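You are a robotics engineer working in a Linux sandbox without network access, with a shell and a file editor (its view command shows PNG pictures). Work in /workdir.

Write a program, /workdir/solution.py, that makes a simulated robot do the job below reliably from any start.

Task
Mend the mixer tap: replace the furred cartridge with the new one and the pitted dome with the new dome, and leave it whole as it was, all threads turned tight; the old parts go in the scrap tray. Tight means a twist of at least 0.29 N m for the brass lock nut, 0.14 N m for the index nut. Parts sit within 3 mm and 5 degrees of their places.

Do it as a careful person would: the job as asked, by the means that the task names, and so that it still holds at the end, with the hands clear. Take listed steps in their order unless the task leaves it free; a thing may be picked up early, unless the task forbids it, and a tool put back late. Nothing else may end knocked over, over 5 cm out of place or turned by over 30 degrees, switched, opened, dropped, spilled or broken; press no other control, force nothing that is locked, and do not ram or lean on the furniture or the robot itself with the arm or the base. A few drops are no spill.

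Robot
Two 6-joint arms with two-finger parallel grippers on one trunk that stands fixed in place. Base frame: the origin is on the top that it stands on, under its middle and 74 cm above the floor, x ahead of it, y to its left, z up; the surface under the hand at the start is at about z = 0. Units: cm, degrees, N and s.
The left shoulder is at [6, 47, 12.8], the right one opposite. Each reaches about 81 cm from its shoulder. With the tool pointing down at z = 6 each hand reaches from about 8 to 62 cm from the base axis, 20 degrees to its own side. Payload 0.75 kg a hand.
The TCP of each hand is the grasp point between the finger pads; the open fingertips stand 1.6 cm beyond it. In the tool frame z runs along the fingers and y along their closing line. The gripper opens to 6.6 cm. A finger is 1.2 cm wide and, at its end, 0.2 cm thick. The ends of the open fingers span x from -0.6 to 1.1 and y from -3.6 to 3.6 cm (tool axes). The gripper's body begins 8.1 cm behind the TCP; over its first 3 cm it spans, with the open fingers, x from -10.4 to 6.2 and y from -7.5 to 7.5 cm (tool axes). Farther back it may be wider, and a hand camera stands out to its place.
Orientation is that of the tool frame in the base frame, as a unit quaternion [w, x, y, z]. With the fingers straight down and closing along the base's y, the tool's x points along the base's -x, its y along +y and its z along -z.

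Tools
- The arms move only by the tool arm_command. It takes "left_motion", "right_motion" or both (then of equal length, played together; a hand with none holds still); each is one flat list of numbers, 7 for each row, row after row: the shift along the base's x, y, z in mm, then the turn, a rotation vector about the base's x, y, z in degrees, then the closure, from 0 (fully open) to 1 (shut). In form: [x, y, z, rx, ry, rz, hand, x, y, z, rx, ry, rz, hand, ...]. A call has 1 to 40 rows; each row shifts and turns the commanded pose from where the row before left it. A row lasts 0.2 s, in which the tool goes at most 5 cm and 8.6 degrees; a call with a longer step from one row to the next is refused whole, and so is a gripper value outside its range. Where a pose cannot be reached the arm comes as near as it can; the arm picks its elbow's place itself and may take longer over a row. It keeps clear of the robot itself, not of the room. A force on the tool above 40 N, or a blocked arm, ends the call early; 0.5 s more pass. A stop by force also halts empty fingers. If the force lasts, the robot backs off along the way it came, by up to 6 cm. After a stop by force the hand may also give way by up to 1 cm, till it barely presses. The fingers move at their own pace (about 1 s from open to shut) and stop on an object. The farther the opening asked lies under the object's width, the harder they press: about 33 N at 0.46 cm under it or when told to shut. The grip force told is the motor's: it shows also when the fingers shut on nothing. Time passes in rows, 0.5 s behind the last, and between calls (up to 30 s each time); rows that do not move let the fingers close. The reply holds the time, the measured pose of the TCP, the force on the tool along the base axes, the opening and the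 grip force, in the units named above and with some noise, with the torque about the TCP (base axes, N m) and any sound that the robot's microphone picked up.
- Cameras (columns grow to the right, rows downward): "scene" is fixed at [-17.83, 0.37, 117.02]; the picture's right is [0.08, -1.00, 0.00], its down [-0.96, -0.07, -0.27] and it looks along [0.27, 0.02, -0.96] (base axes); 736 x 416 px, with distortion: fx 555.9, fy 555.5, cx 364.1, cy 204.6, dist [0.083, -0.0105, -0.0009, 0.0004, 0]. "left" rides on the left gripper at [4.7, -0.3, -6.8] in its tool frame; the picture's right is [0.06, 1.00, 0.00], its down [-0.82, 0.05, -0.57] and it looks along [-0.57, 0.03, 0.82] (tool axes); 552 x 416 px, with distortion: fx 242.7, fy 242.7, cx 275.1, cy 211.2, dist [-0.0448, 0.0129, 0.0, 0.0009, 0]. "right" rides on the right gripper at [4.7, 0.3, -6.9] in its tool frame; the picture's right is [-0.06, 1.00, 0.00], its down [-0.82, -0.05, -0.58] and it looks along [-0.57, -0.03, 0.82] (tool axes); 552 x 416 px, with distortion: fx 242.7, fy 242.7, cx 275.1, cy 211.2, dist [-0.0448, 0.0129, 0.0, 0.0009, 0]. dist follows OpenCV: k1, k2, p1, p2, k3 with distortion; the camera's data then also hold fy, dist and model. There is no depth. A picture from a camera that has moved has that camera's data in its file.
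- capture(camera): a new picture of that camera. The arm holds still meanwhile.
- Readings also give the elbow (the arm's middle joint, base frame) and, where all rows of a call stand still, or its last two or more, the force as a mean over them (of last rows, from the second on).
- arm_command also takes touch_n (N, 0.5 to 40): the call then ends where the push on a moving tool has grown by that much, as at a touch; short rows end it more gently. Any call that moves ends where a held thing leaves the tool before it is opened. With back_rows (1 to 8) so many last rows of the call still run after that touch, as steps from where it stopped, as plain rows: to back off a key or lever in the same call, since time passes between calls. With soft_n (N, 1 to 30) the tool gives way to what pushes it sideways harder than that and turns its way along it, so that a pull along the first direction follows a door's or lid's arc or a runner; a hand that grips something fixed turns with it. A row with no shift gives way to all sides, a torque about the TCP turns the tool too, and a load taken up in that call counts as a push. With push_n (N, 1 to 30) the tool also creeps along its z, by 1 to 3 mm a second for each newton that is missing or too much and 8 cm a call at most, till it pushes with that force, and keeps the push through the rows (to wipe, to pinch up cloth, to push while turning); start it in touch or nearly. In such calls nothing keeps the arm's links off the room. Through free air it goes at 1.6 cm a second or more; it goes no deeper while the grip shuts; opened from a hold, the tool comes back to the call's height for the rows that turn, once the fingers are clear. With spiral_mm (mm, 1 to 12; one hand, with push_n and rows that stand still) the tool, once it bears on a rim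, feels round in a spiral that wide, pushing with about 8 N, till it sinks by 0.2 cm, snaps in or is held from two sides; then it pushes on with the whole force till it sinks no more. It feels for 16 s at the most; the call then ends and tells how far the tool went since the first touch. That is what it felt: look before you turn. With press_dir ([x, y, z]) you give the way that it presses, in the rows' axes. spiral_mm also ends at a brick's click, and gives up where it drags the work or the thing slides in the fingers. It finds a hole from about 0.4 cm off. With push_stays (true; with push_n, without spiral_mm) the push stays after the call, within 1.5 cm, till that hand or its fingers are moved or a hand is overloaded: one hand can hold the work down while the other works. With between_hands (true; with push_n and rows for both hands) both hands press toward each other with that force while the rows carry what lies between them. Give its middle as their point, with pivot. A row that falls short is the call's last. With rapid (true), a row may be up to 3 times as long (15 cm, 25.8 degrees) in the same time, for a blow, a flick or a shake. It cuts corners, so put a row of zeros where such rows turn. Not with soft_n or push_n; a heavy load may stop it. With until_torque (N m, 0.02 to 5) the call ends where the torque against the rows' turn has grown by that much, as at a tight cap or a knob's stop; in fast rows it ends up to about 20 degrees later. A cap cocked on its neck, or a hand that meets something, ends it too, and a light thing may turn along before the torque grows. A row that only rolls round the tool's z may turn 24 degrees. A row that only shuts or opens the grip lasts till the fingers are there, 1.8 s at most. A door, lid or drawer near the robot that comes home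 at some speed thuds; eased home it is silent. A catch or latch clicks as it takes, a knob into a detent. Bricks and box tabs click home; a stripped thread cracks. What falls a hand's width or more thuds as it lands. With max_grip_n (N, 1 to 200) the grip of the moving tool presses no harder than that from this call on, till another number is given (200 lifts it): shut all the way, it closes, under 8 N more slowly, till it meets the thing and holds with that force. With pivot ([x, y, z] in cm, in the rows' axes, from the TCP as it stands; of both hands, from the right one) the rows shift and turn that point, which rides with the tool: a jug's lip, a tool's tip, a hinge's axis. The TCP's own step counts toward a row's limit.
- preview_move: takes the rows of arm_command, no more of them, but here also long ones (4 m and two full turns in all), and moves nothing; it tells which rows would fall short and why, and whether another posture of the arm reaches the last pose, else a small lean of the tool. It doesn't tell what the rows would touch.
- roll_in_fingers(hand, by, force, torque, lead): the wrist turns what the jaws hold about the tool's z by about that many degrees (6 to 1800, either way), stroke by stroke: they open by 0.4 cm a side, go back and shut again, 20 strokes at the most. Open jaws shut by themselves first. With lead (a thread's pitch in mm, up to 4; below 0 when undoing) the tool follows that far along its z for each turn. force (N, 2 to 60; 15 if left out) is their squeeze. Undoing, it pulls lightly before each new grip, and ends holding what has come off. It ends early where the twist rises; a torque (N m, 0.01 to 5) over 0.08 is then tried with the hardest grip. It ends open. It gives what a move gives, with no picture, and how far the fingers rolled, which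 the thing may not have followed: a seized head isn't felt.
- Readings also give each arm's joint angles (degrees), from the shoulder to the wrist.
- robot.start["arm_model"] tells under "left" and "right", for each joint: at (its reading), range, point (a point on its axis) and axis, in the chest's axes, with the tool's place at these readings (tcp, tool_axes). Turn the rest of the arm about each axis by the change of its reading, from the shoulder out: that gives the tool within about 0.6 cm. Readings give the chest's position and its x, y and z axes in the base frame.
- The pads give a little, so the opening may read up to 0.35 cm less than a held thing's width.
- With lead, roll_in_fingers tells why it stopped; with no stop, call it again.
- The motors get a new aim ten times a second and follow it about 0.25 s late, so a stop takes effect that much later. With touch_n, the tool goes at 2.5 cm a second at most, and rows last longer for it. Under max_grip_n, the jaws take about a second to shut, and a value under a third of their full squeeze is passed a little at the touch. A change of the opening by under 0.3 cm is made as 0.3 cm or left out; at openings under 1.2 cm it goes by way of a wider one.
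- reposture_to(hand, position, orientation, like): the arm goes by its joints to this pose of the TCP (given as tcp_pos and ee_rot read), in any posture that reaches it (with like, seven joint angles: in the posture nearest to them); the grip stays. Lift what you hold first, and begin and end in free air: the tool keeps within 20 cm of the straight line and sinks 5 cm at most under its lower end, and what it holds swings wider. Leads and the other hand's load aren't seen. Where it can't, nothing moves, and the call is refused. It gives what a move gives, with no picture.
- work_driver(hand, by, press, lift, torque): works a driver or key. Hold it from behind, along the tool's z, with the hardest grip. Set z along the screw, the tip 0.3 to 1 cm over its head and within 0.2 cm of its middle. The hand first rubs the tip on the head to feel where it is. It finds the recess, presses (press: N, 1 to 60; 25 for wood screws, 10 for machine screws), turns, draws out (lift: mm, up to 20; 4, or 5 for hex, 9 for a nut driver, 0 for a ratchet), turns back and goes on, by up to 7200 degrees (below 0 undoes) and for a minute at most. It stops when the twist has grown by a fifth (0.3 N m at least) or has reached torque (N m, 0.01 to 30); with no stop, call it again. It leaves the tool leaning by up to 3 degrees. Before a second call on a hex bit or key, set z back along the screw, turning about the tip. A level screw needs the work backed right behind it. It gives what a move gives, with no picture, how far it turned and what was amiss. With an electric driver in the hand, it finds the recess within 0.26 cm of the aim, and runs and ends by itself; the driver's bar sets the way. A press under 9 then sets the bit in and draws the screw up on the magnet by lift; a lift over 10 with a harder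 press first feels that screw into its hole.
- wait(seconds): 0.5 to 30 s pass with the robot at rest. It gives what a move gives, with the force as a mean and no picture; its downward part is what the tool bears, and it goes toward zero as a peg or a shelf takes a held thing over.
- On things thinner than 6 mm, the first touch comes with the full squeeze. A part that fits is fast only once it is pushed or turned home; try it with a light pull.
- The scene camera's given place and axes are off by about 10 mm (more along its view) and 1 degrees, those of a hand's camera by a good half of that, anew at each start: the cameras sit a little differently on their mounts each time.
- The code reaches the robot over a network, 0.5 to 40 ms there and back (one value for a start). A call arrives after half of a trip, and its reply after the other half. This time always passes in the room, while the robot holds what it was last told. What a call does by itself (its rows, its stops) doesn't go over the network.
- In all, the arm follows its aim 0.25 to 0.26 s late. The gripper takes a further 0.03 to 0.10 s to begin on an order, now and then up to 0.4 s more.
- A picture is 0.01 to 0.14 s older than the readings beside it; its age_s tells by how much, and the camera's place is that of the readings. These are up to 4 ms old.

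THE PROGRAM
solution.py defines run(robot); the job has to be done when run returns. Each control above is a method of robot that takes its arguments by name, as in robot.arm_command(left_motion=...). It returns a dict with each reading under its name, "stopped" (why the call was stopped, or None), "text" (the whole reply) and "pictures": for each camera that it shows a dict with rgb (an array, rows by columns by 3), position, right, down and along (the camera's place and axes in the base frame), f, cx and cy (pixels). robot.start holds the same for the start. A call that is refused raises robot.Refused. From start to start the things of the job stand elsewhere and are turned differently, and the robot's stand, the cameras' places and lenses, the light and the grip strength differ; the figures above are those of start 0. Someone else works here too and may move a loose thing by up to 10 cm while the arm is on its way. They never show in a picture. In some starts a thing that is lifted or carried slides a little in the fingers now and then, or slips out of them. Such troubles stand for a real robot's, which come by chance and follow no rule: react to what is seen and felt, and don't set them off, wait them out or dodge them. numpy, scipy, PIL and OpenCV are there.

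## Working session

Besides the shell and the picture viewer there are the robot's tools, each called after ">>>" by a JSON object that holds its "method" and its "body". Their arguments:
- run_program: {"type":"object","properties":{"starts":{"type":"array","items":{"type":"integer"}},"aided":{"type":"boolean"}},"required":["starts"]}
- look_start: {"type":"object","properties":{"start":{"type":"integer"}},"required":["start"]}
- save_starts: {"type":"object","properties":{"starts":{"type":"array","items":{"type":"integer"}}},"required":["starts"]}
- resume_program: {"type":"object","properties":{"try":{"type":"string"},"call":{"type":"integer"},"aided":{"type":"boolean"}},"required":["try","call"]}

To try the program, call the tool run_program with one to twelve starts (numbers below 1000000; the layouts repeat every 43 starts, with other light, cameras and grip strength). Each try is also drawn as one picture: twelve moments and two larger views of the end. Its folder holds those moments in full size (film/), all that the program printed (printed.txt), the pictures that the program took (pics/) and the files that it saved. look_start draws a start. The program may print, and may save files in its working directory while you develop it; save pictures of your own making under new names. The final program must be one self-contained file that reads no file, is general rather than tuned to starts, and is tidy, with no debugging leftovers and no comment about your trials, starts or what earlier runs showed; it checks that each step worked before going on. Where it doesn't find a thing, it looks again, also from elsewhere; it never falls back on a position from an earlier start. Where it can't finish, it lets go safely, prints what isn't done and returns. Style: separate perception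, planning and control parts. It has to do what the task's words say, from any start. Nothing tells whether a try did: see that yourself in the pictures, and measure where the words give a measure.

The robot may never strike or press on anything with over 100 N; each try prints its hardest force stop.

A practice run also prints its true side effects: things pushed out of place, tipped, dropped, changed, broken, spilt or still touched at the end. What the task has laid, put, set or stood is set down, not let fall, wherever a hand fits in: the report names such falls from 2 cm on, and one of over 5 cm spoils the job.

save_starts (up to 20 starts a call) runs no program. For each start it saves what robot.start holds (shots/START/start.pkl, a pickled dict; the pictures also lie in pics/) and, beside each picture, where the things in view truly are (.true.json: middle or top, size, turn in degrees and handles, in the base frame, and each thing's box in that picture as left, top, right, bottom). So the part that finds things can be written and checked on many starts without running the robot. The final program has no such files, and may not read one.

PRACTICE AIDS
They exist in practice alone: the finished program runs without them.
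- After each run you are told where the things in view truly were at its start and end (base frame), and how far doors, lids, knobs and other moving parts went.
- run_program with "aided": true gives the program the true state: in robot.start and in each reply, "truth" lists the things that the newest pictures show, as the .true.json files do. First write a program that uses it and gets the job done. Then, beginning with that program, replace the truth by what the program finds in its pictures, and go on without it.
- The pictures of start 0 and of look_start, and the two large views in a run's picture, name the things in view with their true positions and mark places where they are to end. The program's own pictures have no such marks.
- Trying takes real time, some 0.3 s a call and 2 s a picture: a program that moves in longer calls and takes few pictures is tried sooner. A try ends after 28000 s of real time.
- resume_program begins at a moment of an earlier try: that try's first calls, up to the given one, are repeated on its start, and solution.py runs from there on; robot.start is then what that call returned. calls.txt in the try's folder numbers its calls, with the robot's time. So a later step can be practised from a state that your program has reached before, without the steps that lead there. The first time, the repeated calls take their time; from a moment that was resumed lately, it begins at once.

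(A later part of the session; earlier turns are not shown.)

>>> {"method": "run_program", "body": {"starts": [412,413,414,415,416,417,418,419,431,439,443,453]}}

```text
start 412: the program ran to its end; ended at 1211 s after 1114 calls; force stops 0; side effects: none; picture: runs/066_start412/film.png
truly, at the start (base frame, cm): new cartridge middle [11.3, -9.9, 5.0], turned -4.0 degrees; new dome middle [32.3, -18.5, 2.2], turned -163.0 degrees; tap lever middle [27.3, -2.0, 19.0], turned -150.0 degrees; index nut middle [29.0, -5.0, 20.5], turned -150.0 degrees; pitted dome middle [29.0, -5.0, 15.1], turned -150.0 degrees; mixer scrap top [28.7, -33.1, 0.4], turned -5.0 degrees; scrap tray middle [28.7, -33.1, 1.3], turned -5.0 degrees; large float middle [10.0, -29.0, 1.3], turned -79.0 degrees; tap leaflet middle [55.8, 25.7, 13.3], turned -91.0 degrees
truly, at the end (base frame, cm): new dome middle [29.1, -5.1, 15.1], turned -21.0 degrees; tap lever middle [27.3, -2.0, 19.0], turned -150.0 degrees; index nut middle [29.0, -5.0, 20.5], turned -90.0 degrees; furred cartridge middle [26.0, -29.7, 5.4], turned -166.0 degrees; pitted dome middle [30.7, -35.5, 2.6], turned -166.0 degrees; mixer scrap top [28.8, -33.1, 0.4], turned -5.0 degrees; scrap tray middle [28.8, -33.1, 1.3], turned -5.0 degrees; tap leaflet middle [55.8, 25.7, 13.3], turned -91.0 degrees; large float middle [10.0, -29.0, 1.3], turned -79.0 degrees
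The lock nut is tightened to about 0.59 N m.
The index nut is tightened to about 0.24 N m.
The tap is mended.

start 413: the program ran to its end; ended at 1245 s after 1131 calls; force stops 0; side effects: none; picture: runs/066_start413/film.png
truly, at the start (base frame, cm): new cartridge middle [9.0, 2.2, 5.0], turned -59.0 degrees; new dome middle [46.5, -3.9, 2.2], turned -150.0 degrees; tap lever middle [22.3, -2.0, 19.0], turned -150.0 degrees; index nut middle [24.0, -5.0, 20.5], turned -150.0 degrees; pitted dome middle [24.0, -5.0, 15.1], turned -150.0 degrees; mixer scrap top [21.0, -27.2, 0.4], turned -101.0 degrees; tap leaflet middle [40.4, 35.0, 13.3], turned -111.0 degrees; scrap tray middle [21.0, -27.2, 1.3], turned -101.0 degrees; large float middle [5.0, -29.0, 1.3], turned -79.0 degrees
truly, at the end (base frame, cm): new dome middle [24.0, -5.0, 15.1], turned -133.0 degrees; tap lever middle [22.3, -2.0, 19.0], turned -150.0 degrees; index nut middle [24.0, -5.0, 20.5], turned -79.0 degrees; furred cartridge middle [18.6, -23.7, 5.4], turned -90.0 degrees; pitted dome middle [22.6, -29.9, 2.6], turned -179.0 degrees; mixer scrap top [21.0, -27.2, 0.4], turned -101.0 degrees; tap leaflet middle [40.4, 35.0, 13.3], turned -111.0 degrees; scrap tray middle [21.0, -27.2, 1.3], turned -101.0 degrees; easing oil cap middle [66.0, -63.0, 15.2], turned -103.0 degrees
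The lock nut is tightened to about 0.59 N m.
The index nut is tightened to about 0.23 N m.
The tap is mended.

start 414: the program ran to its end; ended at 1248 s after 1144 calls; force stops 0; side effects: none; picture: runs/066_start414/film.png
truly, at the start (base frame, cm): new cartridge middle [9.4, -1.5, 5.0], turned -40.0 degrees; new dome middle [35.0, -2.3, 2.2], turned -8.0 degrees; tap lever middle [17.3, -2.0, 19.0], turned -150.0 degrees; index nut middle [19.0, -5.0, 20.5], turned -150.0 degrees; pitted dome middle [19.0, -5.0, 15.1], turned -150.0 degrees; mixer scrap top [21.9, -27.0, 0.4], turned -120.0 degrees; scrap tray middle [21.9, -27.0, 1.3], turned -120.0 degrees; tap leaflet middle [49.7, 26.3, 13.3], turned -91.0 degrees; large float middle [0.0, -29.0, 1.3], turned -79.0 degrees
truly, at the end (base frame, cm): new dome middle [19.1, -5.0, 15.1], turned 67.0 degrees; tap lever middle [17.2, -2.1, 19.0], turned -149.0 degrees; index nut middle [19.0, -5.0, 20.5], turned -67.0 degrees; furred cartridge middle [20.7, -22.8, 5.4], turned -166.0 degrees; pitted dome middle [22.7, -30.0, 2.6], turned 149.0 degrees; mixer scrap top [21.9, -27.0, 0.4], turned -120.0 degrees; tap leaflet middle [49.7, 26.3, 13.3], turned -91.0 degrees; easing oil cap middle [61.0, -63.0, 15.2], turned -103.0 degrees; scrap tray middle [21.9, -27.0, 1.3], turned -120.0 degrees; tap grease lid middle [59.0, -50.0, 4.2], turned -86.0 degrees
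The lock nut is tightened to about 0.50 N m.
The index nut is tightened to about 0.35 N m.
The tap is mended.

start 415: the program ran to its end; ended at 1313 s after 1145 calls; force stops 0; side effects: none; picture: runs/066_start415/film.png
truly, at the start (base frame, cm): new cartridge middle [10.8, 5.9, 5.0], turned -105.0 degrees; new dome middle [13.1, -10.2, 2.2], turned -142.0 degrees; tap lever middle [22.3, 3.0, 19.0], turned -150.0 degrees; index nut middle [24.0, 0.0, 20.5], turned -150.0 degrees; pitted dome middle [24.0, 0.0, 15.1], turned -150.0 degrees; mixer scrap top [36.7, -24.3, 0.4], turned -64.0 degrees; tap leaflet middle [46.2, 30.4, 13.3], turned -82.0 degrees; scrap tray middle [36.7, -24.3, 1.3], turned -64.0 degrees; large float middle [5.0, -24.0, 1.3], turned -79.0 degrees
truly, at the end (base frame, cm): new dome middle [24.1, 0.0, 15.1], turned -68.0 degrees; tap lever middle [22.3, 3.0, 19.0], turned -150.0 degrees; index nut middle [24.0, 0.0, 20.5], turned -66.0 degrees; furred cartridge middle [32.4, -22.9, 5.4], turned 165.0 degrees; pitted dome middle [39.5, -25.3, 2.6], turned 119.0 degrees; mixer scrap top [36.7, -24.3, 0.4], turned -64.0 degrees; tap leaflet middle [46.2, 30.4, 13.3], turned -82.0 degrees; scrap tray middle [36.7, -24.3, 1.3], turned -64.0 degrees; easing oil cap middle [66.0, -58.0, 15.2], turned -103.0 degrees
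The lock nut is tightened to about 0.62 N m.
The index nut is tightened to about 0.24 N m.
The tap is mended.

start 416: the program ran to its end; ended at 1200 s after 1074 calls; force stops 0; side effects: none; picture: runs/066_start416/film.png
truly, at the start (base frame, cm): new cartridge middle [9.2, 4.0, 5.0], turned -66.0 degrees; new dome middle [28.1, -11.6, 2.2], turned 166.0 degrees; tap lever middle [17.3, 3.0, 19.0], turned -150.0 degrees; index nut middle [19.0, 0.0, 20.5], turned -150.0 degrees; pitted dome middle [19.0, 0.0, 15.1], turned -150.0 degrees; mixer scrap top [14.0, -26.3, 0.4], turned -114.0 degrees; scrap tray middle [14.0, -26.3, 1.3], turned -114.0 degrees; tap leaflet middle [51.3, 29.3, 13.3], turned -101.0 degrees; large float middle [0.0, -24.0, 1.3], turned -79.0 degrees
truly, at the end (base frame, cm): new dome middle [19.0, 0.1, 15.1], turned -90.0 degrees; tap lever middle [17.3, 3.0, 19.0], turned -151.0 degrees; index nut middle [19.0, 0.0, 20.5], turned -62.0 degrees; furred cartridge middle [12.6, -22.2, 5.4], turned -150.0 degrees; pitted dome middle [15.2, -29.2, 2.6], turned -119.0 degrees; mixer scrap top [14.0, -26.3, 0.4], turned -114.0 degrees; tap leaflet middle [51.3, 29.3, 13.3], turned -101.0 degrees; easing oil cap middle [61.0, -58.0, 15.2], turned -103.0 degrees; tap grease lid middle [59.0, -45.0, 4.2], turned -86.0 degrees; scrap tray middle [14.0, -26.3, 1.3], turned -114.0 degrees; easing oil can middle [61.0, -58.0, 8.0], turned -103.0 degrees; tap grease tub middle [59.0, -45.0, 2.4], turned -86.0 degrees
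The lock nut is tightened to about 0.58 N m.
The index nut is tightened to about 0.34 N m.
The tap is mended.

start 417: the program ran to its end; ended at 1261 s after 1167 calls; force stops 0; side effects: none; picture: runs/066_start417/film.png
truly, at the start (base frame, cm): new cartridge middle [19.9, -14.3, 5.0], turned 93.0 degrees; new dome middle [5.6, -13.8, 2.2], turned 48.0 degrees; tap lever middle [22.3, -2.0, 19.0], turned -150.0 degrees; index nut middle [24.0, -5.0, 20.5], turned -150.0 degrees; pitted dome middle [24.0, -5.0, 15.1], turned -150.0 degrees; mixer scrap top [37.9, -22.0, 0.4], turned 127.0 degrees; tap leaflet middle [39.1, 26.1, 13.3], turned -89.0 degrees; scrap tray middle [37.9, -22.0, 1.3], turned 127.0 degrees; large float middle [5.0, -29.0, 1.3], turned -79.0 degrees
truly, at the end (base frame, cm): new dome middle [24.0, -5.0, 15.1], turned -2.0 degrees; tap lever middle [22.3, -2.0, 19.0], turned -150.0 degrees; index nut middle [24.0, -5.0, 20.5], turned -68.0 degrees; furred cartridge middle [33.3, -21.5, 5.4], turned -178.0 degrees; pitted dome middle [40.8, -22.5, 2.6], turned -135.0 degrees; mixer scrap top [37.9, -22.0, 0.4], turned 127.0 degrees; tap leaflet middle [39.1, 26.1, 13.3], turned -89.0 degrees; easing oil cap middle [66.0, -63.0, 15.2], turned -103.0 degrees; scrap tray middle [37.9, -22.0, 1.3], turned 127.0 degrees
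The part left the fingers; trying again.
The lock nut is tightened to about 0.53 N m.
The new dome is not where it was; trying again.
The index nut is tightened to about 0.37 N m.
The tap is mended.

start 418: the program ran to its end; ended at 1254 s after 1149 calls; force stops 0; side effects: none; picture: runs/066_start418/film.png
truly, at the start (base frame, cm): new cartridge middle [9.6, -2.8, 5.0], turned -43.0 degrees; new dome middle [19.6, -4.3, 2.2], turned 163.0 degrees; tap lever middle [27.3, -2.0, 19.0], turned -150.0 degrees; index nut middle [29.0, -5.0, 20.5], turned -150.0 degrees; pitted dome middle [29.0, -5.0, 15.1], turned -150.0 degrees; mixer scrap top [38.2, -35.4, 0.4], turned -96.0 degrees; scrap tray middle [38.2, -35.4, 1.3], turned -96.0 degrees; large float middle [10.0, -29.0, 1.3], turned -79.0 degrees; tap leaflet middle [55.2, 26.4, 13.3], turned -77.0 degrees
truly, at the end (base frame, cm): new dome middle [28.9, -5.0, 15.1], turned -153.0 degrees; tap lever middle [27.3, -2.0, 19.0], turned -151.0 degrees; index nut middle [29.0, -5.0, 20.5], turned 162.0 degrees; furred cartridge middle [35.4, -31.8, 5.4], turned 149.0 degrees; pitted dome middle [40.1, -37.7, 2.6], turned 179.0 degrees; mixer scrap top [38.2, -35.4, 0.4], turned -96.0 degrees; scrap tray middle [38.2, -35.4, 1.3], turned -96.0 degrees; tap leaflet middle [55.2, 26.4, 13.3], turned -77.0 degrees; large float middle [10.0, -29.0, 1.3], turned -79.0 degrees
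The lock nut is tightened to about 0.59 N m.
The index nut is tightened to about 0.33 N m.
The tap is mended.

start 419: the program ran to its end; ended at 1252 s after 1139 calls; force stops 0; side effects: none; picture: runs/066_start419/film.png
truly, at the start (base frame, cm): new cartridge middle [12.9, -15.0, 5.0], turned 57.0 degrees; new dome middle [39.5, -14.5, 2.2], turned -138.0 degrees; tap lever middle [27.3, -2.0, 19.0], turned -150.0 degrees; index nut middle [29.0, -5.0, 20.5], turned -150.0 degrees; pitted dome middle [29.0, -5.0, 15.1], turned -150.0 degrees; mixer scrap top [32.1, -29.8, 0.4], turned -36.0 degrees; tap leaflet middle [50.1, 35.8, 13.3], turned -85.0 degrees; scrap tray middle [32.1, -29.8, 1.3], turned -36.0 degrees; large float middle [10.0, -29.0, 1.3], turned -79.0 degrees
truly, at the end (base frame, cm): new dome middle [29.0, -5.0, 15.1], turned -18.0 degrees; tap lever middle [27.3, -2.0, 19.0], turned -150.0 degrees; index nut middle [29.0, -5.0, 20.5], turned -73.0 degrees; furred cartridge middle [31.2, -25.5, 5.4], turned -165.0 degrees; pitted dome middle [32.6, -32.9, 2.6], turned -105.0 degrees; mixer scrap top [32.2, -29.8, 0.4], turned -36.0 degrees; tap leaflet middle [50.1, 35.8, 13.3], turned -85.0 degrees; scrap tray middle [32.2, -29.8, 1.3], turned -36.0 degrees; large float middle [10.0, -29.0, 1.3], turned -79.0 degrees
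The lock nut is tightened to about 0.69 N m.
The index nut is tightened to about 0.40 N m.
The tap is mended.

start 431: the program ran to its end; ended at 1406 s after 1217 calls; force stops 0; side effects: none; picture: runs/066_start431/film.png
truly, at the start (base frame, cm): new cartridge middle [30.6, 12.4, 5.0], turned 169.0 degrees; new dome middle [37.1, -9.6, 2.2], turned -168.0 degrees; tap lever middle [22.3, 3.0, 19.0], turned -150.0 degrees; index nut middle [24.0, 0.0, 20.5], turned -150.0 degrees; pitted dome middle [24.0, 0.0, 15.1], turned -150.0 degrees; mixer scrap top [25.5, -28.1, 0.4], turned -77.0 degrees; tap leaflet middle [40.4, 41.1, 13.3], turned -85.0 degrees; scrap tray middle [25.5, -28.1, 1.3], turned -77.0 degrees; large float middle [5.0, -24.0, 1.3], turned -79.0 degrees
truly, at the end (base frame, cm): new cartridge middle [24.1, 0.0, 15.6], turned 169.0 degrees; new dome middle [24.1, 0.0, 15.1], turned -167.0 degrees; brass lock nut middle [24.0, 0.0, 14.7], turned -174.0 degrees; tap lever middle [22.3, 3.0, 19.0], turned -151.0 degrees; index nut middle [24.0, 0.0, 20.5], turned -83.0 degrees; furred cartridge middle [27.8, -24.5, 5.4], turned -162.0 degrees; pitted dome middle [23.9, -30.7, 2.6], turned -150.0 degrees; mixer scrap top [25.5, -28.1, 0.4], turned -77.0 degrees; tap leaflet middle [40.4, 41.1, 13.3], turned -85.0 degrees; scrap tray middle [25.5, -28.1, 1.3], turned -77.0 degrees; easing oil cap middle [66.0, -58.0, 15.2], turned -103.0 degrees
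The lock nut is tightened to about 0.51 N m.
The index nut is tightened to about 0.26 N m.
The tap is mended.

start 439: the program ran to its end; ended at 1394 s after 1198 calls; force stops 0; side effects: none; picture: runs/066_start439/film.png
truly, at the start (base frame, cm): new cartridge middle [31.4, -18.4, 5.0], turned 125.0 degrees; new dome middle [49.3, -12.5, 2.2], turned -105.0 degrees; tap lever middle [32.3, -2.0, 19.0], turned -150.0 degrees; index nut middle [34.0, -5.0, 20.5], turned -150.0 degrees; pitted dome middle [34.0, -5.0, 15.1], turned -150.0 degrees; mixer scrap top [37.1, -37.9, 0.4], turned -97.0 degrees; large float middle [15.0, -29.0, 1.3], turned -79.0 degrees; scrap tray middle [37.1, -37.9, 1.3], turned -97.0 degrees
truly, at the end (base frame, cm): new dome middle [34.1, -5.0, 15.1], turned -30.0 degrees; tap lever middle [32.3, -2.0, 19.0], turned -150.0 degrees; index nut middle [34.0, -5.0, 20.5], turned -70.0 degrees; furred cartridge middle [34.4, -34.3, 5.4], turned 146.0 degrees; pitted dome middle [38.9, -40.4, 2.6], turned -167.0 degrees; mixer scrap top [37.2, -37.9, 0.4], turned -97.0 degrees; scrap tray middle [37.2, -37.9, 1.3], turned -97.0 degrees; large float middle [15.0, -29.0, 1.3], turned -79.0 degrees
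The lock nut is tightened to about 0.67 N m.
The index nut is tightened to about 0.26 N m.
The tap is mended.

start 443: the program ran to its end; ended at 1519 s after 1259 calls; force stops 0; side effects: none; picture: runs/066_start443/film.png
truly, at the start (base frame, cm): new cartridge middle [32.0, 10.9, 5.0], turned 52.0 degrees; new dome middle [18.8, -0.1, 2.2], turned -117.0 degrees; tap lever middle [32.3, -2.0, 19.0], turned -150.0 degrees; index nut middle [34.0, -5.0, 20.5], turned -150.0 degrees; pitted dome middle [34.0, -5.0, 15.1], turned -150.0 degrees; mixer scrap top [40.9, -22.5, 0.4], turned -82.0 degrees; tap leaflet middle [52.3, 33.4, 13.3], turned -110.0 degrees; large float middle [15.0, -29.0, 1.3], turned -79.0 degrees; scrap tray middle [40.9, -22.5, 1.3], turned -82.0 degrees
truly, at the end (base frame, cm): new cartridge middle [34.0, -5.0, 15.6], turned 67.0 degrees; new dome middle [34.1, -4.9, 15.1], turned 138.0 degrees; brass lock nut middle [34.0, -5.0, 14.7], turned -178.0 degrees; tap lever middle [32.3, -2.0, 19.0], turned -151.0 degrees; index nut middle [34.0, -5.0, 20.5], turned -77.0 degrees; furred cartridge middle [37.4, -19.8, 5.4], turned 155.0 degrees; pitted dome middle [43.3, -24.3, 2.6], turned -152.0 degrees; mixer scrap top [40.9, -22.5, 0.4], turned -82.0 degrees; tap leaflet middle [52.3, 33.4, 13.3], turned -110.0 degrees; large float middle [15.0, -29.0, 1.3], turned -79.0 degrees; small float middle [7.0, -65.0, 1.1], turned -7.0 degrees
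The lock nut is tightened to about 0.48 N m.
The index nut is tightened to about 0.23 N m.
The tap is mended.

start 453: the program ran to its end; ended at 1340 s after 1173 calls; force stops 0; side effects: none; picture: runs/066_start453/film.png
truly, at the start (base frame, cm): new cartridge middle [29.8, -6.6, 5.0], turned -49.0 degrees; new dome middle [13.4, 13.9, 2.2], turned 172.0 degrees; tap lever middle [17.3, 3.0, 19.0], turned -150.0 degrees; index nut middle [19.0, 0.0, 20.5], turned -150.0 degrees; pitted dome middle [19.0, 0.0, 15.1], turned -150.0 degrees; mixer scrap top [26.6, -19.9, 0.4], turned -115.0 degrees; tap leaflet middle [43.9, 36.0, 13.3], turned -109.0 degrees; scrap tray middle [26.6, -19.9, 1.3], turned -115.0 degrees; large float middle [0.0, -24.0, 1.3], turned -79.0 degrees
truly, at the end (base frame, cm): new cartridge middle [19.0, 0.0, 15.6], turned -64.0 degrees; new dome middle [19.0, 0.0, 15.1], turned -174.0 degrees; brass lock nut middle [19.0, 0.0, 14.7], turned -176.0 degrees; tap lever middle [17.3, 3.0, 19.0], turned -151.0 degrees; index nut middle [19.0, 0.0, 20.5], turned -63.0 degrees; furred cartridge middle [25.1, -15.5, 5.4], turned -152.0 degrees; pitted dome middle [27.6, -22.3, 2.6], turned -106.0 degrees; mixer scrap top [26.6, -19.9, 0.4], turned -115.0 degrees; tap leaflet middle [43.9, 36.0, 13.3], turned -109.0 degrees; easing oil cap middle [61.0, -58.0, 15.2], turned -103.0 degrees; tap grease lid middle [59.0, -45.0, 4.2], turned -86.0 degrees; easing oil can middle [61.0, -58.0, 8.0], turned -103.0 degrees
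The lock nut is tightened to about 0.59 N m.
The index nut is tightened to about 0.24 N m.
The tap is mended.
```

View /workdir/runs/066_start417/film.png

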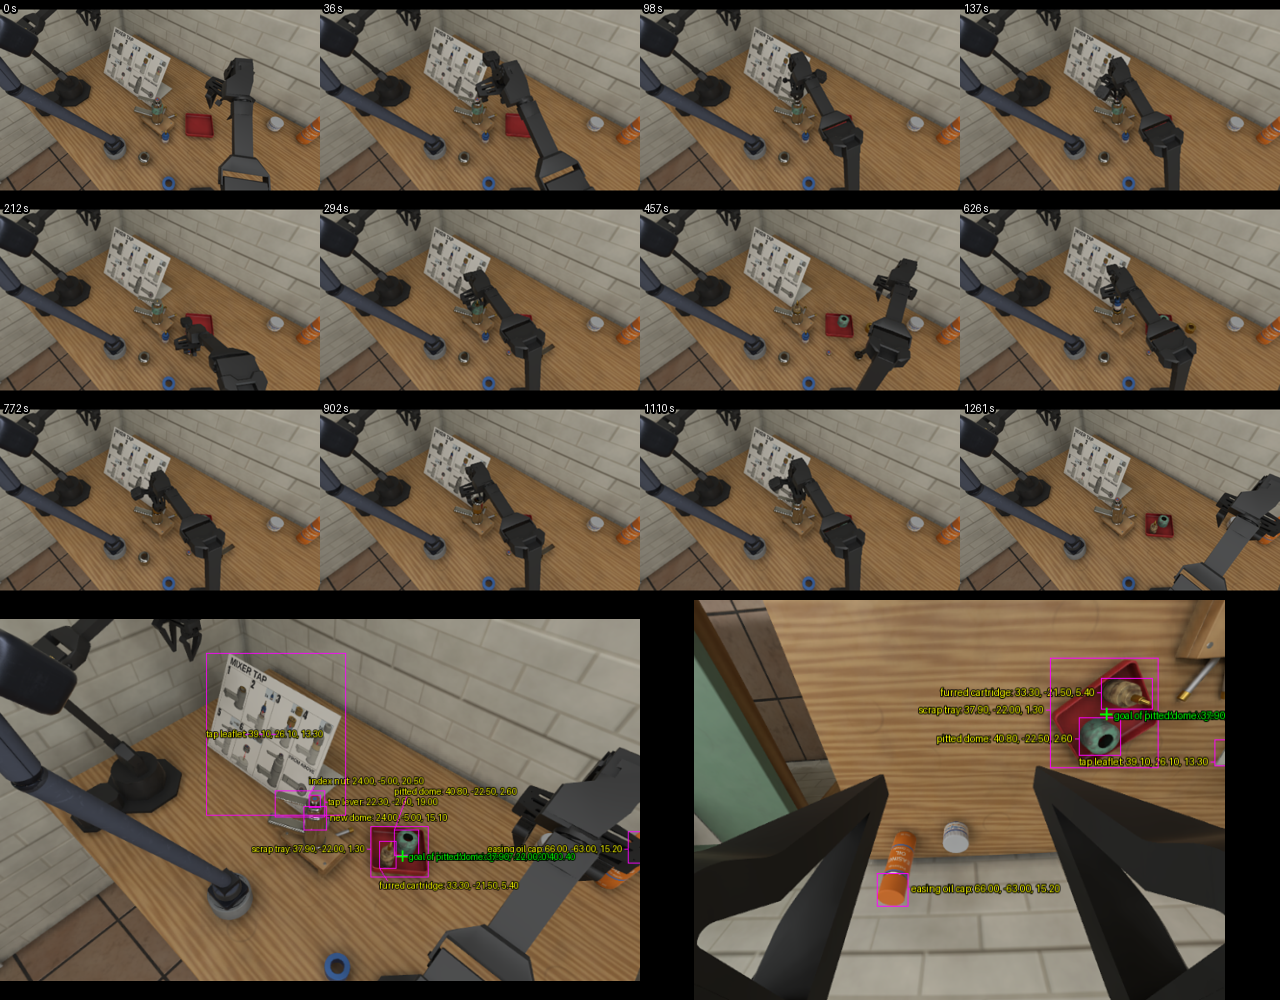

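```bash
cd /workdir/runs/066_start417; ls; cat printed.txt; head -c 600 calls.txt; grep -n -i -E "left the|slid|slip|thud|fell" calls.txt | head
```

```text
calls.txt
film
film.png
pics
printed.txt
solution.py
The part left the fingers; trying again.
The lock nut is tightened to about 0.53 N m.
The new dome is not where it was; trying again.
The index nut is tightened to about 0.37 N m.
The tap is mended.
1 0.8 s reposture_to
2 1.5 s arm_command
3 3.6 s arm_command
4 4.5 s arm_command
5 4.5 s capture
6 6.9 s arm_command
7 7.8 s arm_command
8 7.8 s capture
9 9.8 s arm_command
10 10.7 s arm_command
11 10.7 s capture
12 12.7 s arm_command
13 13.6 s arm_command
14 13.6 s capture
15 15.4 s arm_command
16 16.3 s arm_command
17 16.3 s capture
18 18.4 s arm_command
19 19.4 s arm_command
20 19.4 s capture
21 21.2 s arm_command
22 22.1 s arm_command
23 22.1 s capture
24 24.4 s arm_command
25 25.3 s arm_command
26 25.3 s capture
27 26.8 s arm_command
28 27.8 s arm_command
29 27.8 s capture
30 29.7 s arm_c
```

```bash
cd /workdir && sed -n 420,860p solution.py
```

```text
                ring = self._ring(r, z, 0.3 * self.radius)
                painted.setdefault(paint, []).append(np.c_[ring, unit(ring * [1, 1, 0]) * normal[0] + UP * normal[1]])
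        self.patches = {paint: np.hsplit(np.vstack(rings), 2) for paint, rings in painted.items()}

    @staticmethod
    def _along(first, step, spacing):
        count = int(np.linalg.norm(step) / spacing) + 1
        return first + step * (np.arange(count)[:, None] + 0.5) / count

    @staticmethod
    def _ring(radius, z, spacing):
        count = max(8, int(2 * np.pi * radius / spacing))
        angles = 2 * np.pi * (np.arange(count) + 0.5) / count
        return np.c_[radius * np.cos(angles), radius * np.sin(angles), np.full(count, z)]

    def in_sight(self, points, eye):
        """Which of these points of the part it doesn't hide itself."""
        way = points[:, None] + unit(eye - points)[:, None] * np.geomspace(0.1, 8, 14)[:, None]
        outer = np.interp(way[..., 2], self.heights + np.arange(len(self.heights)) * 1e-6, self.radii, 0, 0)
        return ~(np.linalg.norm(way[..., :2], axis=2) < outer - 0.03).any(1)

    def painted(self, eye):
        """For each paint that faces `eye`, the points that show it."""
        painted = {}
        for paint, (points, normals) in self.patches.items():
            shown = self.in_sight(points, eye) & ((unit(eye - points) * normals).sum(1) > 0.4)
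            if shown.mean() > 0.2:
                painted[paint] = points[shown]
        return painted

    def outline(self, eye):
        """Points of the edges that show from `eye`, and the edges' directions there."""
        points, runs = [], []
        for ring, rim, normals in self.rings:
            sight = eye - ring
            facing = np.c_[(sight[:, :2] * unit(ring[:, :2])).sum(1), sight[:, 2]] @ normals.T > 0
            points.append(ring[rim | (facing[:, 0] != facing[:, 1])])
            runs.append(np.cross(UP, points[-1]))
        r, z, slope = self.walls.T
        cosine = (r + slope * (z - eye[2])) / max(np.linalg.norm(eye[:2]), 1e-3)
        grazed = np.abs(cosine) < 1
        for side in (1, -1):
            angle = np.arctan2(eye[1], eye[0]) + side * np.arccos(cosine[grazed])
            outward = np.c_[np.cos(angle), np.sin(angle)]
            points.append(np.c_[outward * r[grazed, None], z[grazed]])
            runs.append(np.cross(np.c_[outward, slope[grazed]], points[-1] - eye))
        for first, last in self.bars:
            points.append(self._along(first, last - first, self.SPACING))
            runs.append(np.tile(last - first, (len(points[-1]), 1)))
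        points, runs = np.vstack(points), unit(np.vstack(runs))
        shown = self.in_sight(points, eye)
        return points[shown], runs[shown]


def shoulder(radius, height, rounding, paint, steps=3):
    """Profile rows of a rounded edge, from the wall to just short of the top face."""
    return [(radius - rounding * (1 - np.cos(a)), height - rounding * (1 - np.sin(a)), False, paint)
            for a in np.arange(steps) * np.pi / 2 / steps]


def dome_shape(wall, top, bore=0.0):
    return Shape([(2.55, 0, True, None), (2.78, 0, True, wall), *shoulder(2.78, 4.4, 1.2, top, 5),
                  (1.58, 4.4, False, top), (1.3, 4.4, True, None)], bore=bore)


def cartridge_shape(head, stem):
    return Shape([(1.75, 0, True, None), (1.75, 2.85, bool(head), head), (1.75, 5.05, False, head),
                  (1.6, 5.2, False, head), (1.2, 5.2, False, head), (1.2, 6.3, False, head), (1.1, 6.4, False, head),
                  (0.46, 6.4, True, stem), (0.46, 8.3, False, stem), (0.22, 8.45, False, stem),
                  (0.22, 10.0, False, None)])


class Part:
    """A part of the tap: how high its foot sits on the tap, and where and how wide it is gripped."""

    def __init__(self, name, shape, seat, grip, width):
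        self.name, self.shape, self.seat, self.grip, self.width = name, shape, seat, grip, width
        self.opening = min(MAX_OPENING, width + 1.7)


INDEX_NUT = Part("index nut", Shape([
    (0.3, 0, True, None), (1.2, 0, True, None), *shoulder(1.2, 1.6, 0.3, None, 2), (0.9, 1.6, True, "red"),
    (0.65, 1.6, True, None), (0.48, 1.6, True, "blue"), (0, 1.6, False, None)]), seat=19.7, grip=2.0, width=2.3)
LEVER = Part("lever", Shape([
    (0.5, 0, True, None), (2.18, 0, True, None), *shoulder(2.18, 2.4, 0.4, None, 2), (1.85, 2.4, True, "mirror"),
    (0.3, 2.4, True, None)], bars=[[(2.5, y, 2.1), (9, y, 3.3)] for y in (1, -1)]), seat=17.3, grip=2.0, width=4.34)
LOCK_NUT = Part("lock nut", Shape([
    (2.0, 0, True, None), (2.36, 0, True, None), (2.36, 3.3, True, "brass"), (1.35, 3.3, True, None)]),
    seat=13.0, grip=2.7, width=4.7)
OLD_DOME = Part("pitted dome", dome_shape("green", "green"), seat=12.9, grip=3.0, width=5.35)
NEW_DOME = Part("new dome", dome_shape(None, "grey", bore=1.3), seat=12.9, grip=3.0, width=5.35)
OLD_CARTRIDGE = Part("furred cartridge", cartridge_shape(None, "brass"), seat=10.6, grip=5.5, width=3.37)
NEW_CARTRIDGE = Part("new cartridge", cartridge_shape("blue", None), seat=10.6, grip=5.5, width=3.37)
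TAP_BODY = Shape([(2.7, 0, False, None), (2.7, 12.9, True, None), (2.0, 12.9, False, "brass"),
                  (2.0, 13.9, True, "brass"), (1.8, 13.9, True, None)])
MAST_FOOT = Shape([(5.1, 0, True, "grey"), (5.1, 4.2, True, "grey"), (4.5, 4.2, False, None), (3.6, 4.2, False, None),
                   (3.6, 7.0, False, None)])
MAST_PLACE = np.array([-0.2, 0.0, 0.0])
BOARD_HEIGHT, BOARD_HALF, SPOUT_HEADING = 4.3, np.array([4.5, 7.8]), 120.0
TRAY_FLOOR, TRAY_RIM, TRAY_HALF = 0.4, 2.5, 6.2

Sighting = namedtuple("Sighting", "pose score")


def standing(point, yaw=0.0):
    return Pose(np.array(point, float), turn(UP * yaw))


def resting(shape, spot, attitude):
    """The pose of a part that rests on an end or on its side, with its middle over `spot`."""
    axis = attitude[:, 2]
    height = shape.radius if abs(axis[2]) < 0.5 else shape.height / 2
    return Pose(spot + UP * height - axis * shape.height / 2, attitude)


def drawn(view, shape, pose):
    """The part's outline at `pose`: points in its own frame, their pixels and the normals there."""
    points, runs = shape.outline(pose.to_local(view.camera.p))
    pixels = view.pixels(pose.to_world(points))
    along = view.pixels(pose.to_world(points + 0.01 * runs)) - pixels
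    along /= np.linalg.norm(along, axis=1, keepdims=True) + 1e-9
    return points, pixels, np.c_[along[:, 1], -along[:, 0]]


def edge_match(view, pixels, normals):
    """How well the picture's edges run along an outline; leading axes of `pixels` are hypotheses."""
    doubled = np.c_[normals[:, 0] ** 2 - normals[:, 1] ** 2, 2 * normals[:, 0] * normals[:, 1]]
    seen = np.maximum(sample(view.open, pixels).sum(-1), 0.6 * len(normals) + 1)
    return (sample(view.grain, pixels) * doubled).sum((-1, -2)) / seen


def paint_share(view, paint, points):
    """How much of these points shows the paint; leading axes of `points` are hypotheses."""
    pixels = view.pixels(points)
    seen = np.maximum(sample(view.open, pixels).sum(-1), 0.6 * points.shape[-2] + 1e-3)
    return sample(view.paints[paint], pixels).sum(-1) / seen


def judge(view, shape, pose):
    """From 0 to 1: how well both the outline and the colours of the part show at `pose`."""
    painted = shape.painted(pose.to_local(view.camera.p))
    for chrome in ("grey", "mirror") if on_side(pose) else ():
        painted.pop(chrome, None)  # it mirrors the wood then
    colour = min((paint_share(view, paint, pose.to_world(points)) for paint, points in painted.items()), default=1.0)
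    points, pixels, normals = drawn(view, shape, pose)
    score = max(edge_match(view, pixels, normals), 0.0) * ramp(colour, 0.1, 0.55)
    if shape.bore and not leans(pose):
        hole = np.linalg.norm(points[:, :2], axis=1) < shape.bore + 0.05
        score *= ramp(edge_match(view, pixels[hole], normals[hole]), 0.1, 0.5)
    return float(score)


def align(view, shape, pose, reach, depth):
    """Shift the part across the line of sight, and by up to `depth` along it, to the best match."""
    _, pixels, normals = drawn(view, shape, pose)
    middle = view.camera.to_local(pose.to_world(UP * shape.face))
    centre, distance = view.lens.project(middle), np.linalg.norm(middle)
    reach *= view.lens.f / max(middle[2], 3.0)
    shifts = square_grid(reach + 1.5, max(1.2, reach / 12)).reshape(-1, 2)
    steps = min(int(depth / distance / 0.035), 10)
    best = (-1.0, 1.0, np.zeros(2))
    for scale in 1 + 0.035 * np.arange(-steps, steps + 1):
        scores = edge_match(view, centre + (pixels - centre) / scale + shifts[:, None], normals)
        if scores.max() > best[0]:
            best = (scores.max(), scale, shifts[scores.argmax()])
    moved = unit(view.lens.rays(centre + best[2])[0]) * distance * best[1]
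    return pose.shifted(view.camera.R @ (moved - middle))


def spin(views, shape, pose, reach=180.0):
    """Turn the part about its own axis to where its bars match best."""
    poses = [Pose(pose.p, pose.R @ turn(UP * angle)) for angle in np.arange(-reach, reach, 1.5)]
    points = np.vstack([np.linspace(first, last, 20) for first, last in shape.bars])
    runs = np.repeat(shape.bars[:, 1] - shape.bars[:, 0], 20, axis=0)
    inside = np.linspace(*shape.bars.mean(0), 20)

    def match(view, turned):
        pixels = view.pixels(turned.to_world(points))
        along = view.pixels(turned.to_world(points + 1e-3 * runs)) - pixels
        normals = along[:, ::-1] * [1, -1] / (np.linalg.norm(along, axis=1, keepdims=True) + 1e-9)
        return edge_match(view, pixels, normals) + paint_share(view, "grey", turned.to_world(inside))

    return max(poses, key=lambda turned: sum(match(view, turned) for view in views))


def refine(views, shape, pose, prior, spread):
    """Fit the outline to the edges. `spread`: how far the place and the turn may lie from `prior`."""
    spread = np.maximum(np.asarray(spread, float), 1e-3)
    middle = UP * shape.face

    def moved(x):
        rotation = turn(x[3:]) @ pose.R
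        return Pose(pose.to_world(middle) + x[:3] - rotation @ middle, rotation)

    def misfit(x):
        now = moved(x)
        gaps = np.concatenate([((view.pixels(now.to_world(points)) - edges) * normals).sum(1)
                               for view, points, edges, normals in pairs])
        stray = np.r_[now.to_world(middle) - prior.to_world(middle), rotvec_of(now.R @ prior.R.T)] / spread
        return np.r_[np.sign(gaps) * np.sqrt(np.log1p((gaps / 0.7) ** 2)) * 0.7, stray]

    x = np.zeros(6)
    for reach in (3.0, 2.0, 1.5):
        pairs = []
        for view in views:
            points, pixels, normals = drawn(view, shape, moved(x))
            edges, found = view.edges_near(pixels, normals, reach)
            pairs.append((view, points[found], edges[found], normals[found]))
        x = least_squares(misfit, x, x_scale=np.minimum(spread, [0.3, 0.3, 0.3, 3, 3, 3]), max_nfev=12).x
    return moved(x)


def colour_seeds(view, shape, near, reach, count):
    """Places around `near`, on its level, where the part's colours stand out from their surroundings."""
    places = level_grid(reach, 0.25 * shape.radius) + near.p
    shown = view.sees(places + near.R[:, 2] * shape.face) > 0
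    turned = Pose(np.zeros(3), near.R)
    around = turned.to_world([level(a) * 1.6 * shape.radius + UP * shape.face for a in range(0, 360, 30)])
    contrast = np.zeros(places.shape[:2], np.float32)
    for paint, (points, _) in shape.patches.items():
        points = turned.to_world(points[::len(points) // 40 + 1])
        scores = [paint_share(view, paint, some + points) - 0.6 * paint_share(view, paint, some + around)
                  for some in np.array_split(places[shown][:, None], shown.sum() // 2000 + 1)]
        contrast[shown] += np.concatenate(scores) / len(shape.patches)
    peaks = np.argwhere((contrast >= cv2.dilate(contrast, np.ones((5, 5), np.uint8))) & (contrast > 0.15))
    peaks = sorted(map(tuple, peaks), key=lambda peak: -contrast[peak])[:count]
    return [Pose(places[peak], near.R) for peak in peaks]


def find(view, shape, near, reach, depth=0.3, count=6, guesses=()):
    """Sightings of a part within `reach` of the pose `near` and `depth` of its level, the best first."""
    sightings = []
    for seed in [*guesses, *colour_seeds(view, shape, near, reach, count)]:
        pose = align(view, shape, seed, 0.3 * shape.radius, depth)
        if len(shape.bars):
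            pose = spin([view], shape, pose)
        spread = [3, 3, depth / 2, 0, 0, 10 if len(shape.bars) else 0]
        pose = refine([view], shape, pose, Pose(seed.p, pose.R), spread)
        sightings.append(Sighting(pose, judge(view, shape, pose)))
    return sorted(sightings, key=lambda sighting: -sighting.score)


def most_seen(sightings):
    """The pose that the sightings agree on best, given a list of them for each view; or None."""
    def support(one):
        agreeing = [[seen.score for seen in some if np.linalg.norm(seen.pose.p - one.pose.p) < 1.5]
                    for some in sightings]
        return one.score + sum(max(scores, default=0) for scores in agreeing)

    best = max(itertools.chain(*sightings), key=support, default=None)
    return best and best.pose


def find_held(view, shape, expected):
    """A sighting of the held part, in a frame at the fingers whose x is level and whose y is their closing line.

    The part may have slid across that line or tipped about it."""
    slides = np.array([(x, 0, z) for x in np.arange(-1.2, 1.21, 0.1) for z in np.arange(-1.8, 1.0, 0.14)])
    swivel = 10 if len(shape.bars) else 0
    centred = Pose(expected.p * [1, 0, 1] - [0, expected.R[1, 2] * shape.height / 2 * by_ends(expected), 0], expected.R)
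    options = []
    for tilt in (0, 4, -4, 9, -9, 15, -15):
        pose = Pose(np.zeros(3), turn([0, tilt, 0])) @ centred
        for _ in range(2 if swivel else 1):
            points, _, normals = drawn(view, shape, pose)
            matches = edge_match(view, view.pixels(pose.to_world(points) + slides[:, None]), normals)
            pose = pose.shifted(slides[matches.argmax()])
            if swivel:
                pose = spin([view], shape, pose, 15.0)
        pose = refine([view], shape, pose, pose, [1, 0.1, 1, 0.5, 1.5, swivel])
        options.append((Sighting(pose, judge(view, shape, pose)), abs(tilt)))
    return max(options, key=lambda option: option[0].score - 0.006 * option[1])[0]


def find_on_tap(view, shape, seat, rise):
    """The best sighting of a part on the tap's axis, at most `rise` above its seat."""
    poses = [seat.shifted(UP * z) for z in np.arange(0.0, rise + 0.01, 0.3)]
    if len(shape.bars):
        poses = [spin([view], shape, pose, 9.0) for pose in poses]
    poses = sorted(poses, key=lambda pose: -judge(view, shape, pose))[:4]
    fits = [refine([view], shape, pose, pose, [0.08, 0.08, 0.3, 0, 0, 5 if len(shape.bars) else 0]) for pose in poses]
    return max((Sighting(pose, judge(view, shape, pose)) for pose in fits), key=lambda sighting: sighting.score)


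def best_fit(views, shape, poses, shifts, spread):
    """The best sighting in all views together, from trying each of these poses with each of these shifts."""
    options = []
    for pose in poses:
        matches = 0.0
        for view in views:
            points, _, normals = (some[::3] for some in drawn(view, shape, pose))
            matches += edge_match(view, view.pixels(pose.to_world(points) + shifts[:, None]), normals)
        options.append((matches.max(), pose.shifted(shifts[matches.argmax()])))
    sightings = []
    for _, pose in sorted(options, key=lambda option: -option[0])[:6]:
        if len(shape.bars) and not on_side(pose):
            pose = spin(views, shape, pose)
        for _ in range(2):
            pose = refine(views, shape, pose, pose, spread)
        sightings.append(Sighting(pose, np.mean([judge(view, shape, pose) for view in views])))
    return max(sightings, key=lambda sighting: sighting.score)


def find_leaning(views, shape, seat, rise):
    """The best sighting of a part that may lean on the tap, at most `rise` above its seat; upright in case of doubt."""
    step, swivel = shape.angle_step, 5 if len(shape.bars) else 0
    rises = UP * np.arange(0, rise, 0.2)[:, None]
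    upright = best_fit(views, shape, [seat], rises, [0.08, 0.08, 0.3, 0, 0, swivel])
    tilts = [(x, y, 0) for x, y in square_grid(5 * step, step).reshape(-1, 2) if np.hypot(x, y) < 5.1 * step]
    shifts = (level_grid(1.0, 0.2).reshape(-1, 1, 3) + rises).reshape(-1, 3)
    leaning = best_fit(views, shape, [Pose(seat.p, turn(tilt) @ seat.R) for tilt in tilts], shifts,
                       [0.5, 0.5, 0.5, step, step, swivel])
    return upright if upright.score > leaning.score - 0.06 else leaning


def find_fallen(views, shape, spot):
    """The pose of a part that covers `spot`, upright, on its side or upside down; or None."""
    if len(shape.bars):
        on_sides = [turn([0, 7, 0]) @ turn([side, 0, 0]) for side in (90, -90)]
        reach, tips = 2.6, [np.eye(3), turn([0, -175, 0]), *on_sides]
    else:
        flat_topped = shape.face == shape.height
        reach, tips = 0.6, [turn([tip, 0, 0]) for tip in ((0, 90, 180) if flat_topped else (0, 90))]
    shifts = level_grid(shape.size / 2 + reach, 0.2).reshape(-1, 3)
    sightings = []
    for tip in tips:
        pointed = len(shape.bars) or abs(tip[2, 2]) < 0.5
        yaws = np.arange(0, 360 if pointed else 1, shape.angle_step)
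        poses = [resting(shape, spot, turn(UP * yaw) @ tip) for yaw in yaws]
        sightings.append(best_fit(views, shape, poses, shifts, [0.5, 0.5, 0.2, 0, 0, 5 if pointed else 0]))
    best = max(sightings, key=lambda sighting: sighting.score + (0.0 if leans(sighting.pose) else 0.1))
    return best.pose if best.score > min(0.28, 0.52 / np.sqrt(shape.size)) else None  # short outlines match by chance


def find_covered(views, vacant, shape):
    """The middles of the patches among the `vacant` places where all views show a thing no bigger than the part."""
    step, largest = 0.3, 5 * shape.size * shape.radius
    low, high = vacant.min(0), vacant.max(0)
    places = level_grid((high - low).max() / 2, step) + at_height((low + high) / 2, shape.radius)
    seen = np.sum([view.sees(places) > 0.9 for view in views], 0) >= 2
    free = np.max([view.shows(paint, places) for view in views for paint in ("wood", "red")], 0) > 0.5
    covered = seen & ~free & (cKDTree(vacant[:, :2]).query(places[..., :2])[0] < 0.75)
    return [places[patch].mean(0) for patch in patches(covered) if 0.5 < patch.sum() * step ** 2 < largest]


def spot_is_bare(view, shape, pose):
    grid = level_grid(shape.radius + 1.5, 0.4)
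    disc = grid[np.linalg.norm(grid, axis=2) < shape.radius + 1.5]
    under_bars = [np.linspace(first, last, 12) * [1, 1, 0] for first, last in shape.bars]
    return paint_share(view, "wood", pose.to_world(np.vstack([disc, *under_bars]))) > 0.93


def find_tray(views, near, reach):
    """The red tray's pose, or None unless the pictures show all of its rim."""
    step = 0.25
    places = level_grid(reach, step) + at_height(near, TRAY_RIM)
    red, wood = (np.max([view.shows(paint, places) for view in views], 0) > 0.5 for paint in ("red", "wood"))
    unseen = np.max([view.sees(places) for view in views], 0) < 0.5
    red &= ~wood
    if not red.any():
        return None
    tray = max(patches(grown(red, 3)), key=np.sum) & red
    centre, sides, angle = cv2.minAreaRect(places[tray][:, :2].astype(np.float32))
    cut_off = grown(tray, 3)[unseen].sum() * step > 12
    if cut_off or min(sides) < 2 * TRAY_HALF - 0.5 or max(sides) > 2 * TRAY_HALF + 4:
        return None
    return standing((*centre, 0), angle + (90 if sides[1] > sides[0] else 0))


def finger_shadows(lens, mount, opening):
    """The two parts of a hand camera's picture that the fingers cover."""
    shadows = []
    for side in (1, -1):
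        corners = np.array([[-2.7, 0.6, -5.4], [-0.1, 0, 1.6], [0.9, 0, 1.6], [0.9, 0.2, 1.55], [1.85, 2.3, -3.2]])
        pixels = lens.project(mount.to_local((corners + [0, opening / 2, 0]) * [1, side, 1]))
        heel = pixels[1] + unit(pixels[0] - pixels[1]) * 900
        outer = pixels[-1] + [[side * 25, -22], [side * 900, -60], [side * 900, 900]]
        shadows.append(np.vstack([heel, pixels[1:], outer]))
    return shadows


class Calibration:
    """Finds an arm's errors, and the tap's place, from pictures of the fingers and of the tap."""

    FINGER_EDGES = [([0.886, 0.198, 1.54], [1.83, 2.285, -3.2], np.linspace(0.03, 0.7, 14), 1),
                    ([0.856, 0.007, 1.596], [-0.074, -0.007, 1.565], np.linspace(0.25, 0.75, 5), -1),
                    ([-0.097, -0.006, 1.608], [-2.647, 0.709, -5.373], np.linspace(0.02, 0.9, 16), -1)]
    SCREWS = np.array([[x, y, BOARD_HEIGHT] for x in (3.4, -3.4) for y in (6.6, -6.6)])
    SPREAD = np.array([1.5, 1, 1, 3, 2, 3, 0.6, 0.5, 0.6, 0.4, 0.4, 0.4])

    def __init__(self, model):
        self.model = model
        self.finger_marks, self.marks = None, []
        self.tap, self.tap_guess, self.tap_spread = np.zeros(3), np.zeros(3), np.ones(3)

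    def expect_tap(self, pose, spread, yaw_spread):
        self.tap = np.r_[pose.p[:2], heading(pose.R[:, 0])]
        self.tap_guess, self.tap_spread = self.tap.copy(), np.array([spread, spread, yaw_spread])

    def tap_pose(self, tap=None):
        x, y, yaw = self.tap if tap is None else tap
        return standing((x, y, 0), yaw)

    def _finger_outline(self, mount, opening):
        """Pixels along the fingers' edges, and the outward normals there."""
        points, runs = [], []
        for side, (first, last, shares, outward) in itertools.product((1, -1), self.FINGER_EDGES):
            run = np.subtract(last, first)
            points.append((first + run * shares[:, None] + [0, opening / 2, 0]) * [1, side, 1])
            runs.append(np.tile(run * [1, side, 1] * side * outward * 1e-3, (len(shares), 1)))
        points, runs = np.vstack(points), np.vstack(runs)
        pixels = self.model.lens.project(mount.to_local(points))
        along = unit(self.model.lens.project(mount.to_local(points + runs)) - pixels)
        return pixels, along[:, ::-1] * [1, -1]

    def fit_fingers(self, rgb, opening):
        """Place the camera on the hand by the fingers' edges; returns the share of them that fits."""
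        grey = cv2.GaussianBlur(rgb.astype(np.float32).mean(2), (0, 0), 0.7)
        tone, mount = np.log(grey + 15), self.model.given_mount

        def contrast(shift):
            pixels, normals = self._finger_outline(mount.shifted(shift), opening)
            return np.clip(sample(tone, pixels + 4 * normals) - sample(tone, pixels - 4 * normals), -0.2, 0.7).mean()

        shifts = itertools.product(np.linspace(-1.8, 1.8, 19), np.linspace(-1.4, 1.4, 15), np.linspace(-2, 2, 11))
        self.model.errors[6:] = np.r_[max(shifts, key=contrast), 0, 0, 0]
        for reach in (9, 4, 2):
            pixels, normals = self._finger_outline(self.model.mount(), opening)
            across = pixels[:, None] + normals[:, None] * np.arange(-reach, reach + 0.01, 0.1)[:, None]
            rise = sample(grey, across + normals[:, None]) - sample(grey, across - normals[:, None])
            best = rise.argmax(1)
            inside = np.all((pixels > 12) & (pixels < np.array(grey.shape[::-1]) - 12), axis=1)
            found = (best > 0) & (best < rise.shape[1] - 1) & (rise.max(1) > 15) & inside
            self.finger_marks = (opening, across[np.arange(len(best)), best], normals, found)
            self.solve()
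        return float(np.sum(np.abs(self._finger_misfit(self.model.errors)) < 1.0) / inside.sum())

    def _finger_misfit(self, errors):
        opening, edges, normals, found = self.finger_marks
        return ((self._finger_outline(self.model.mount(errors), opening)[0] - edges) * normals).sum(1)[found]
```

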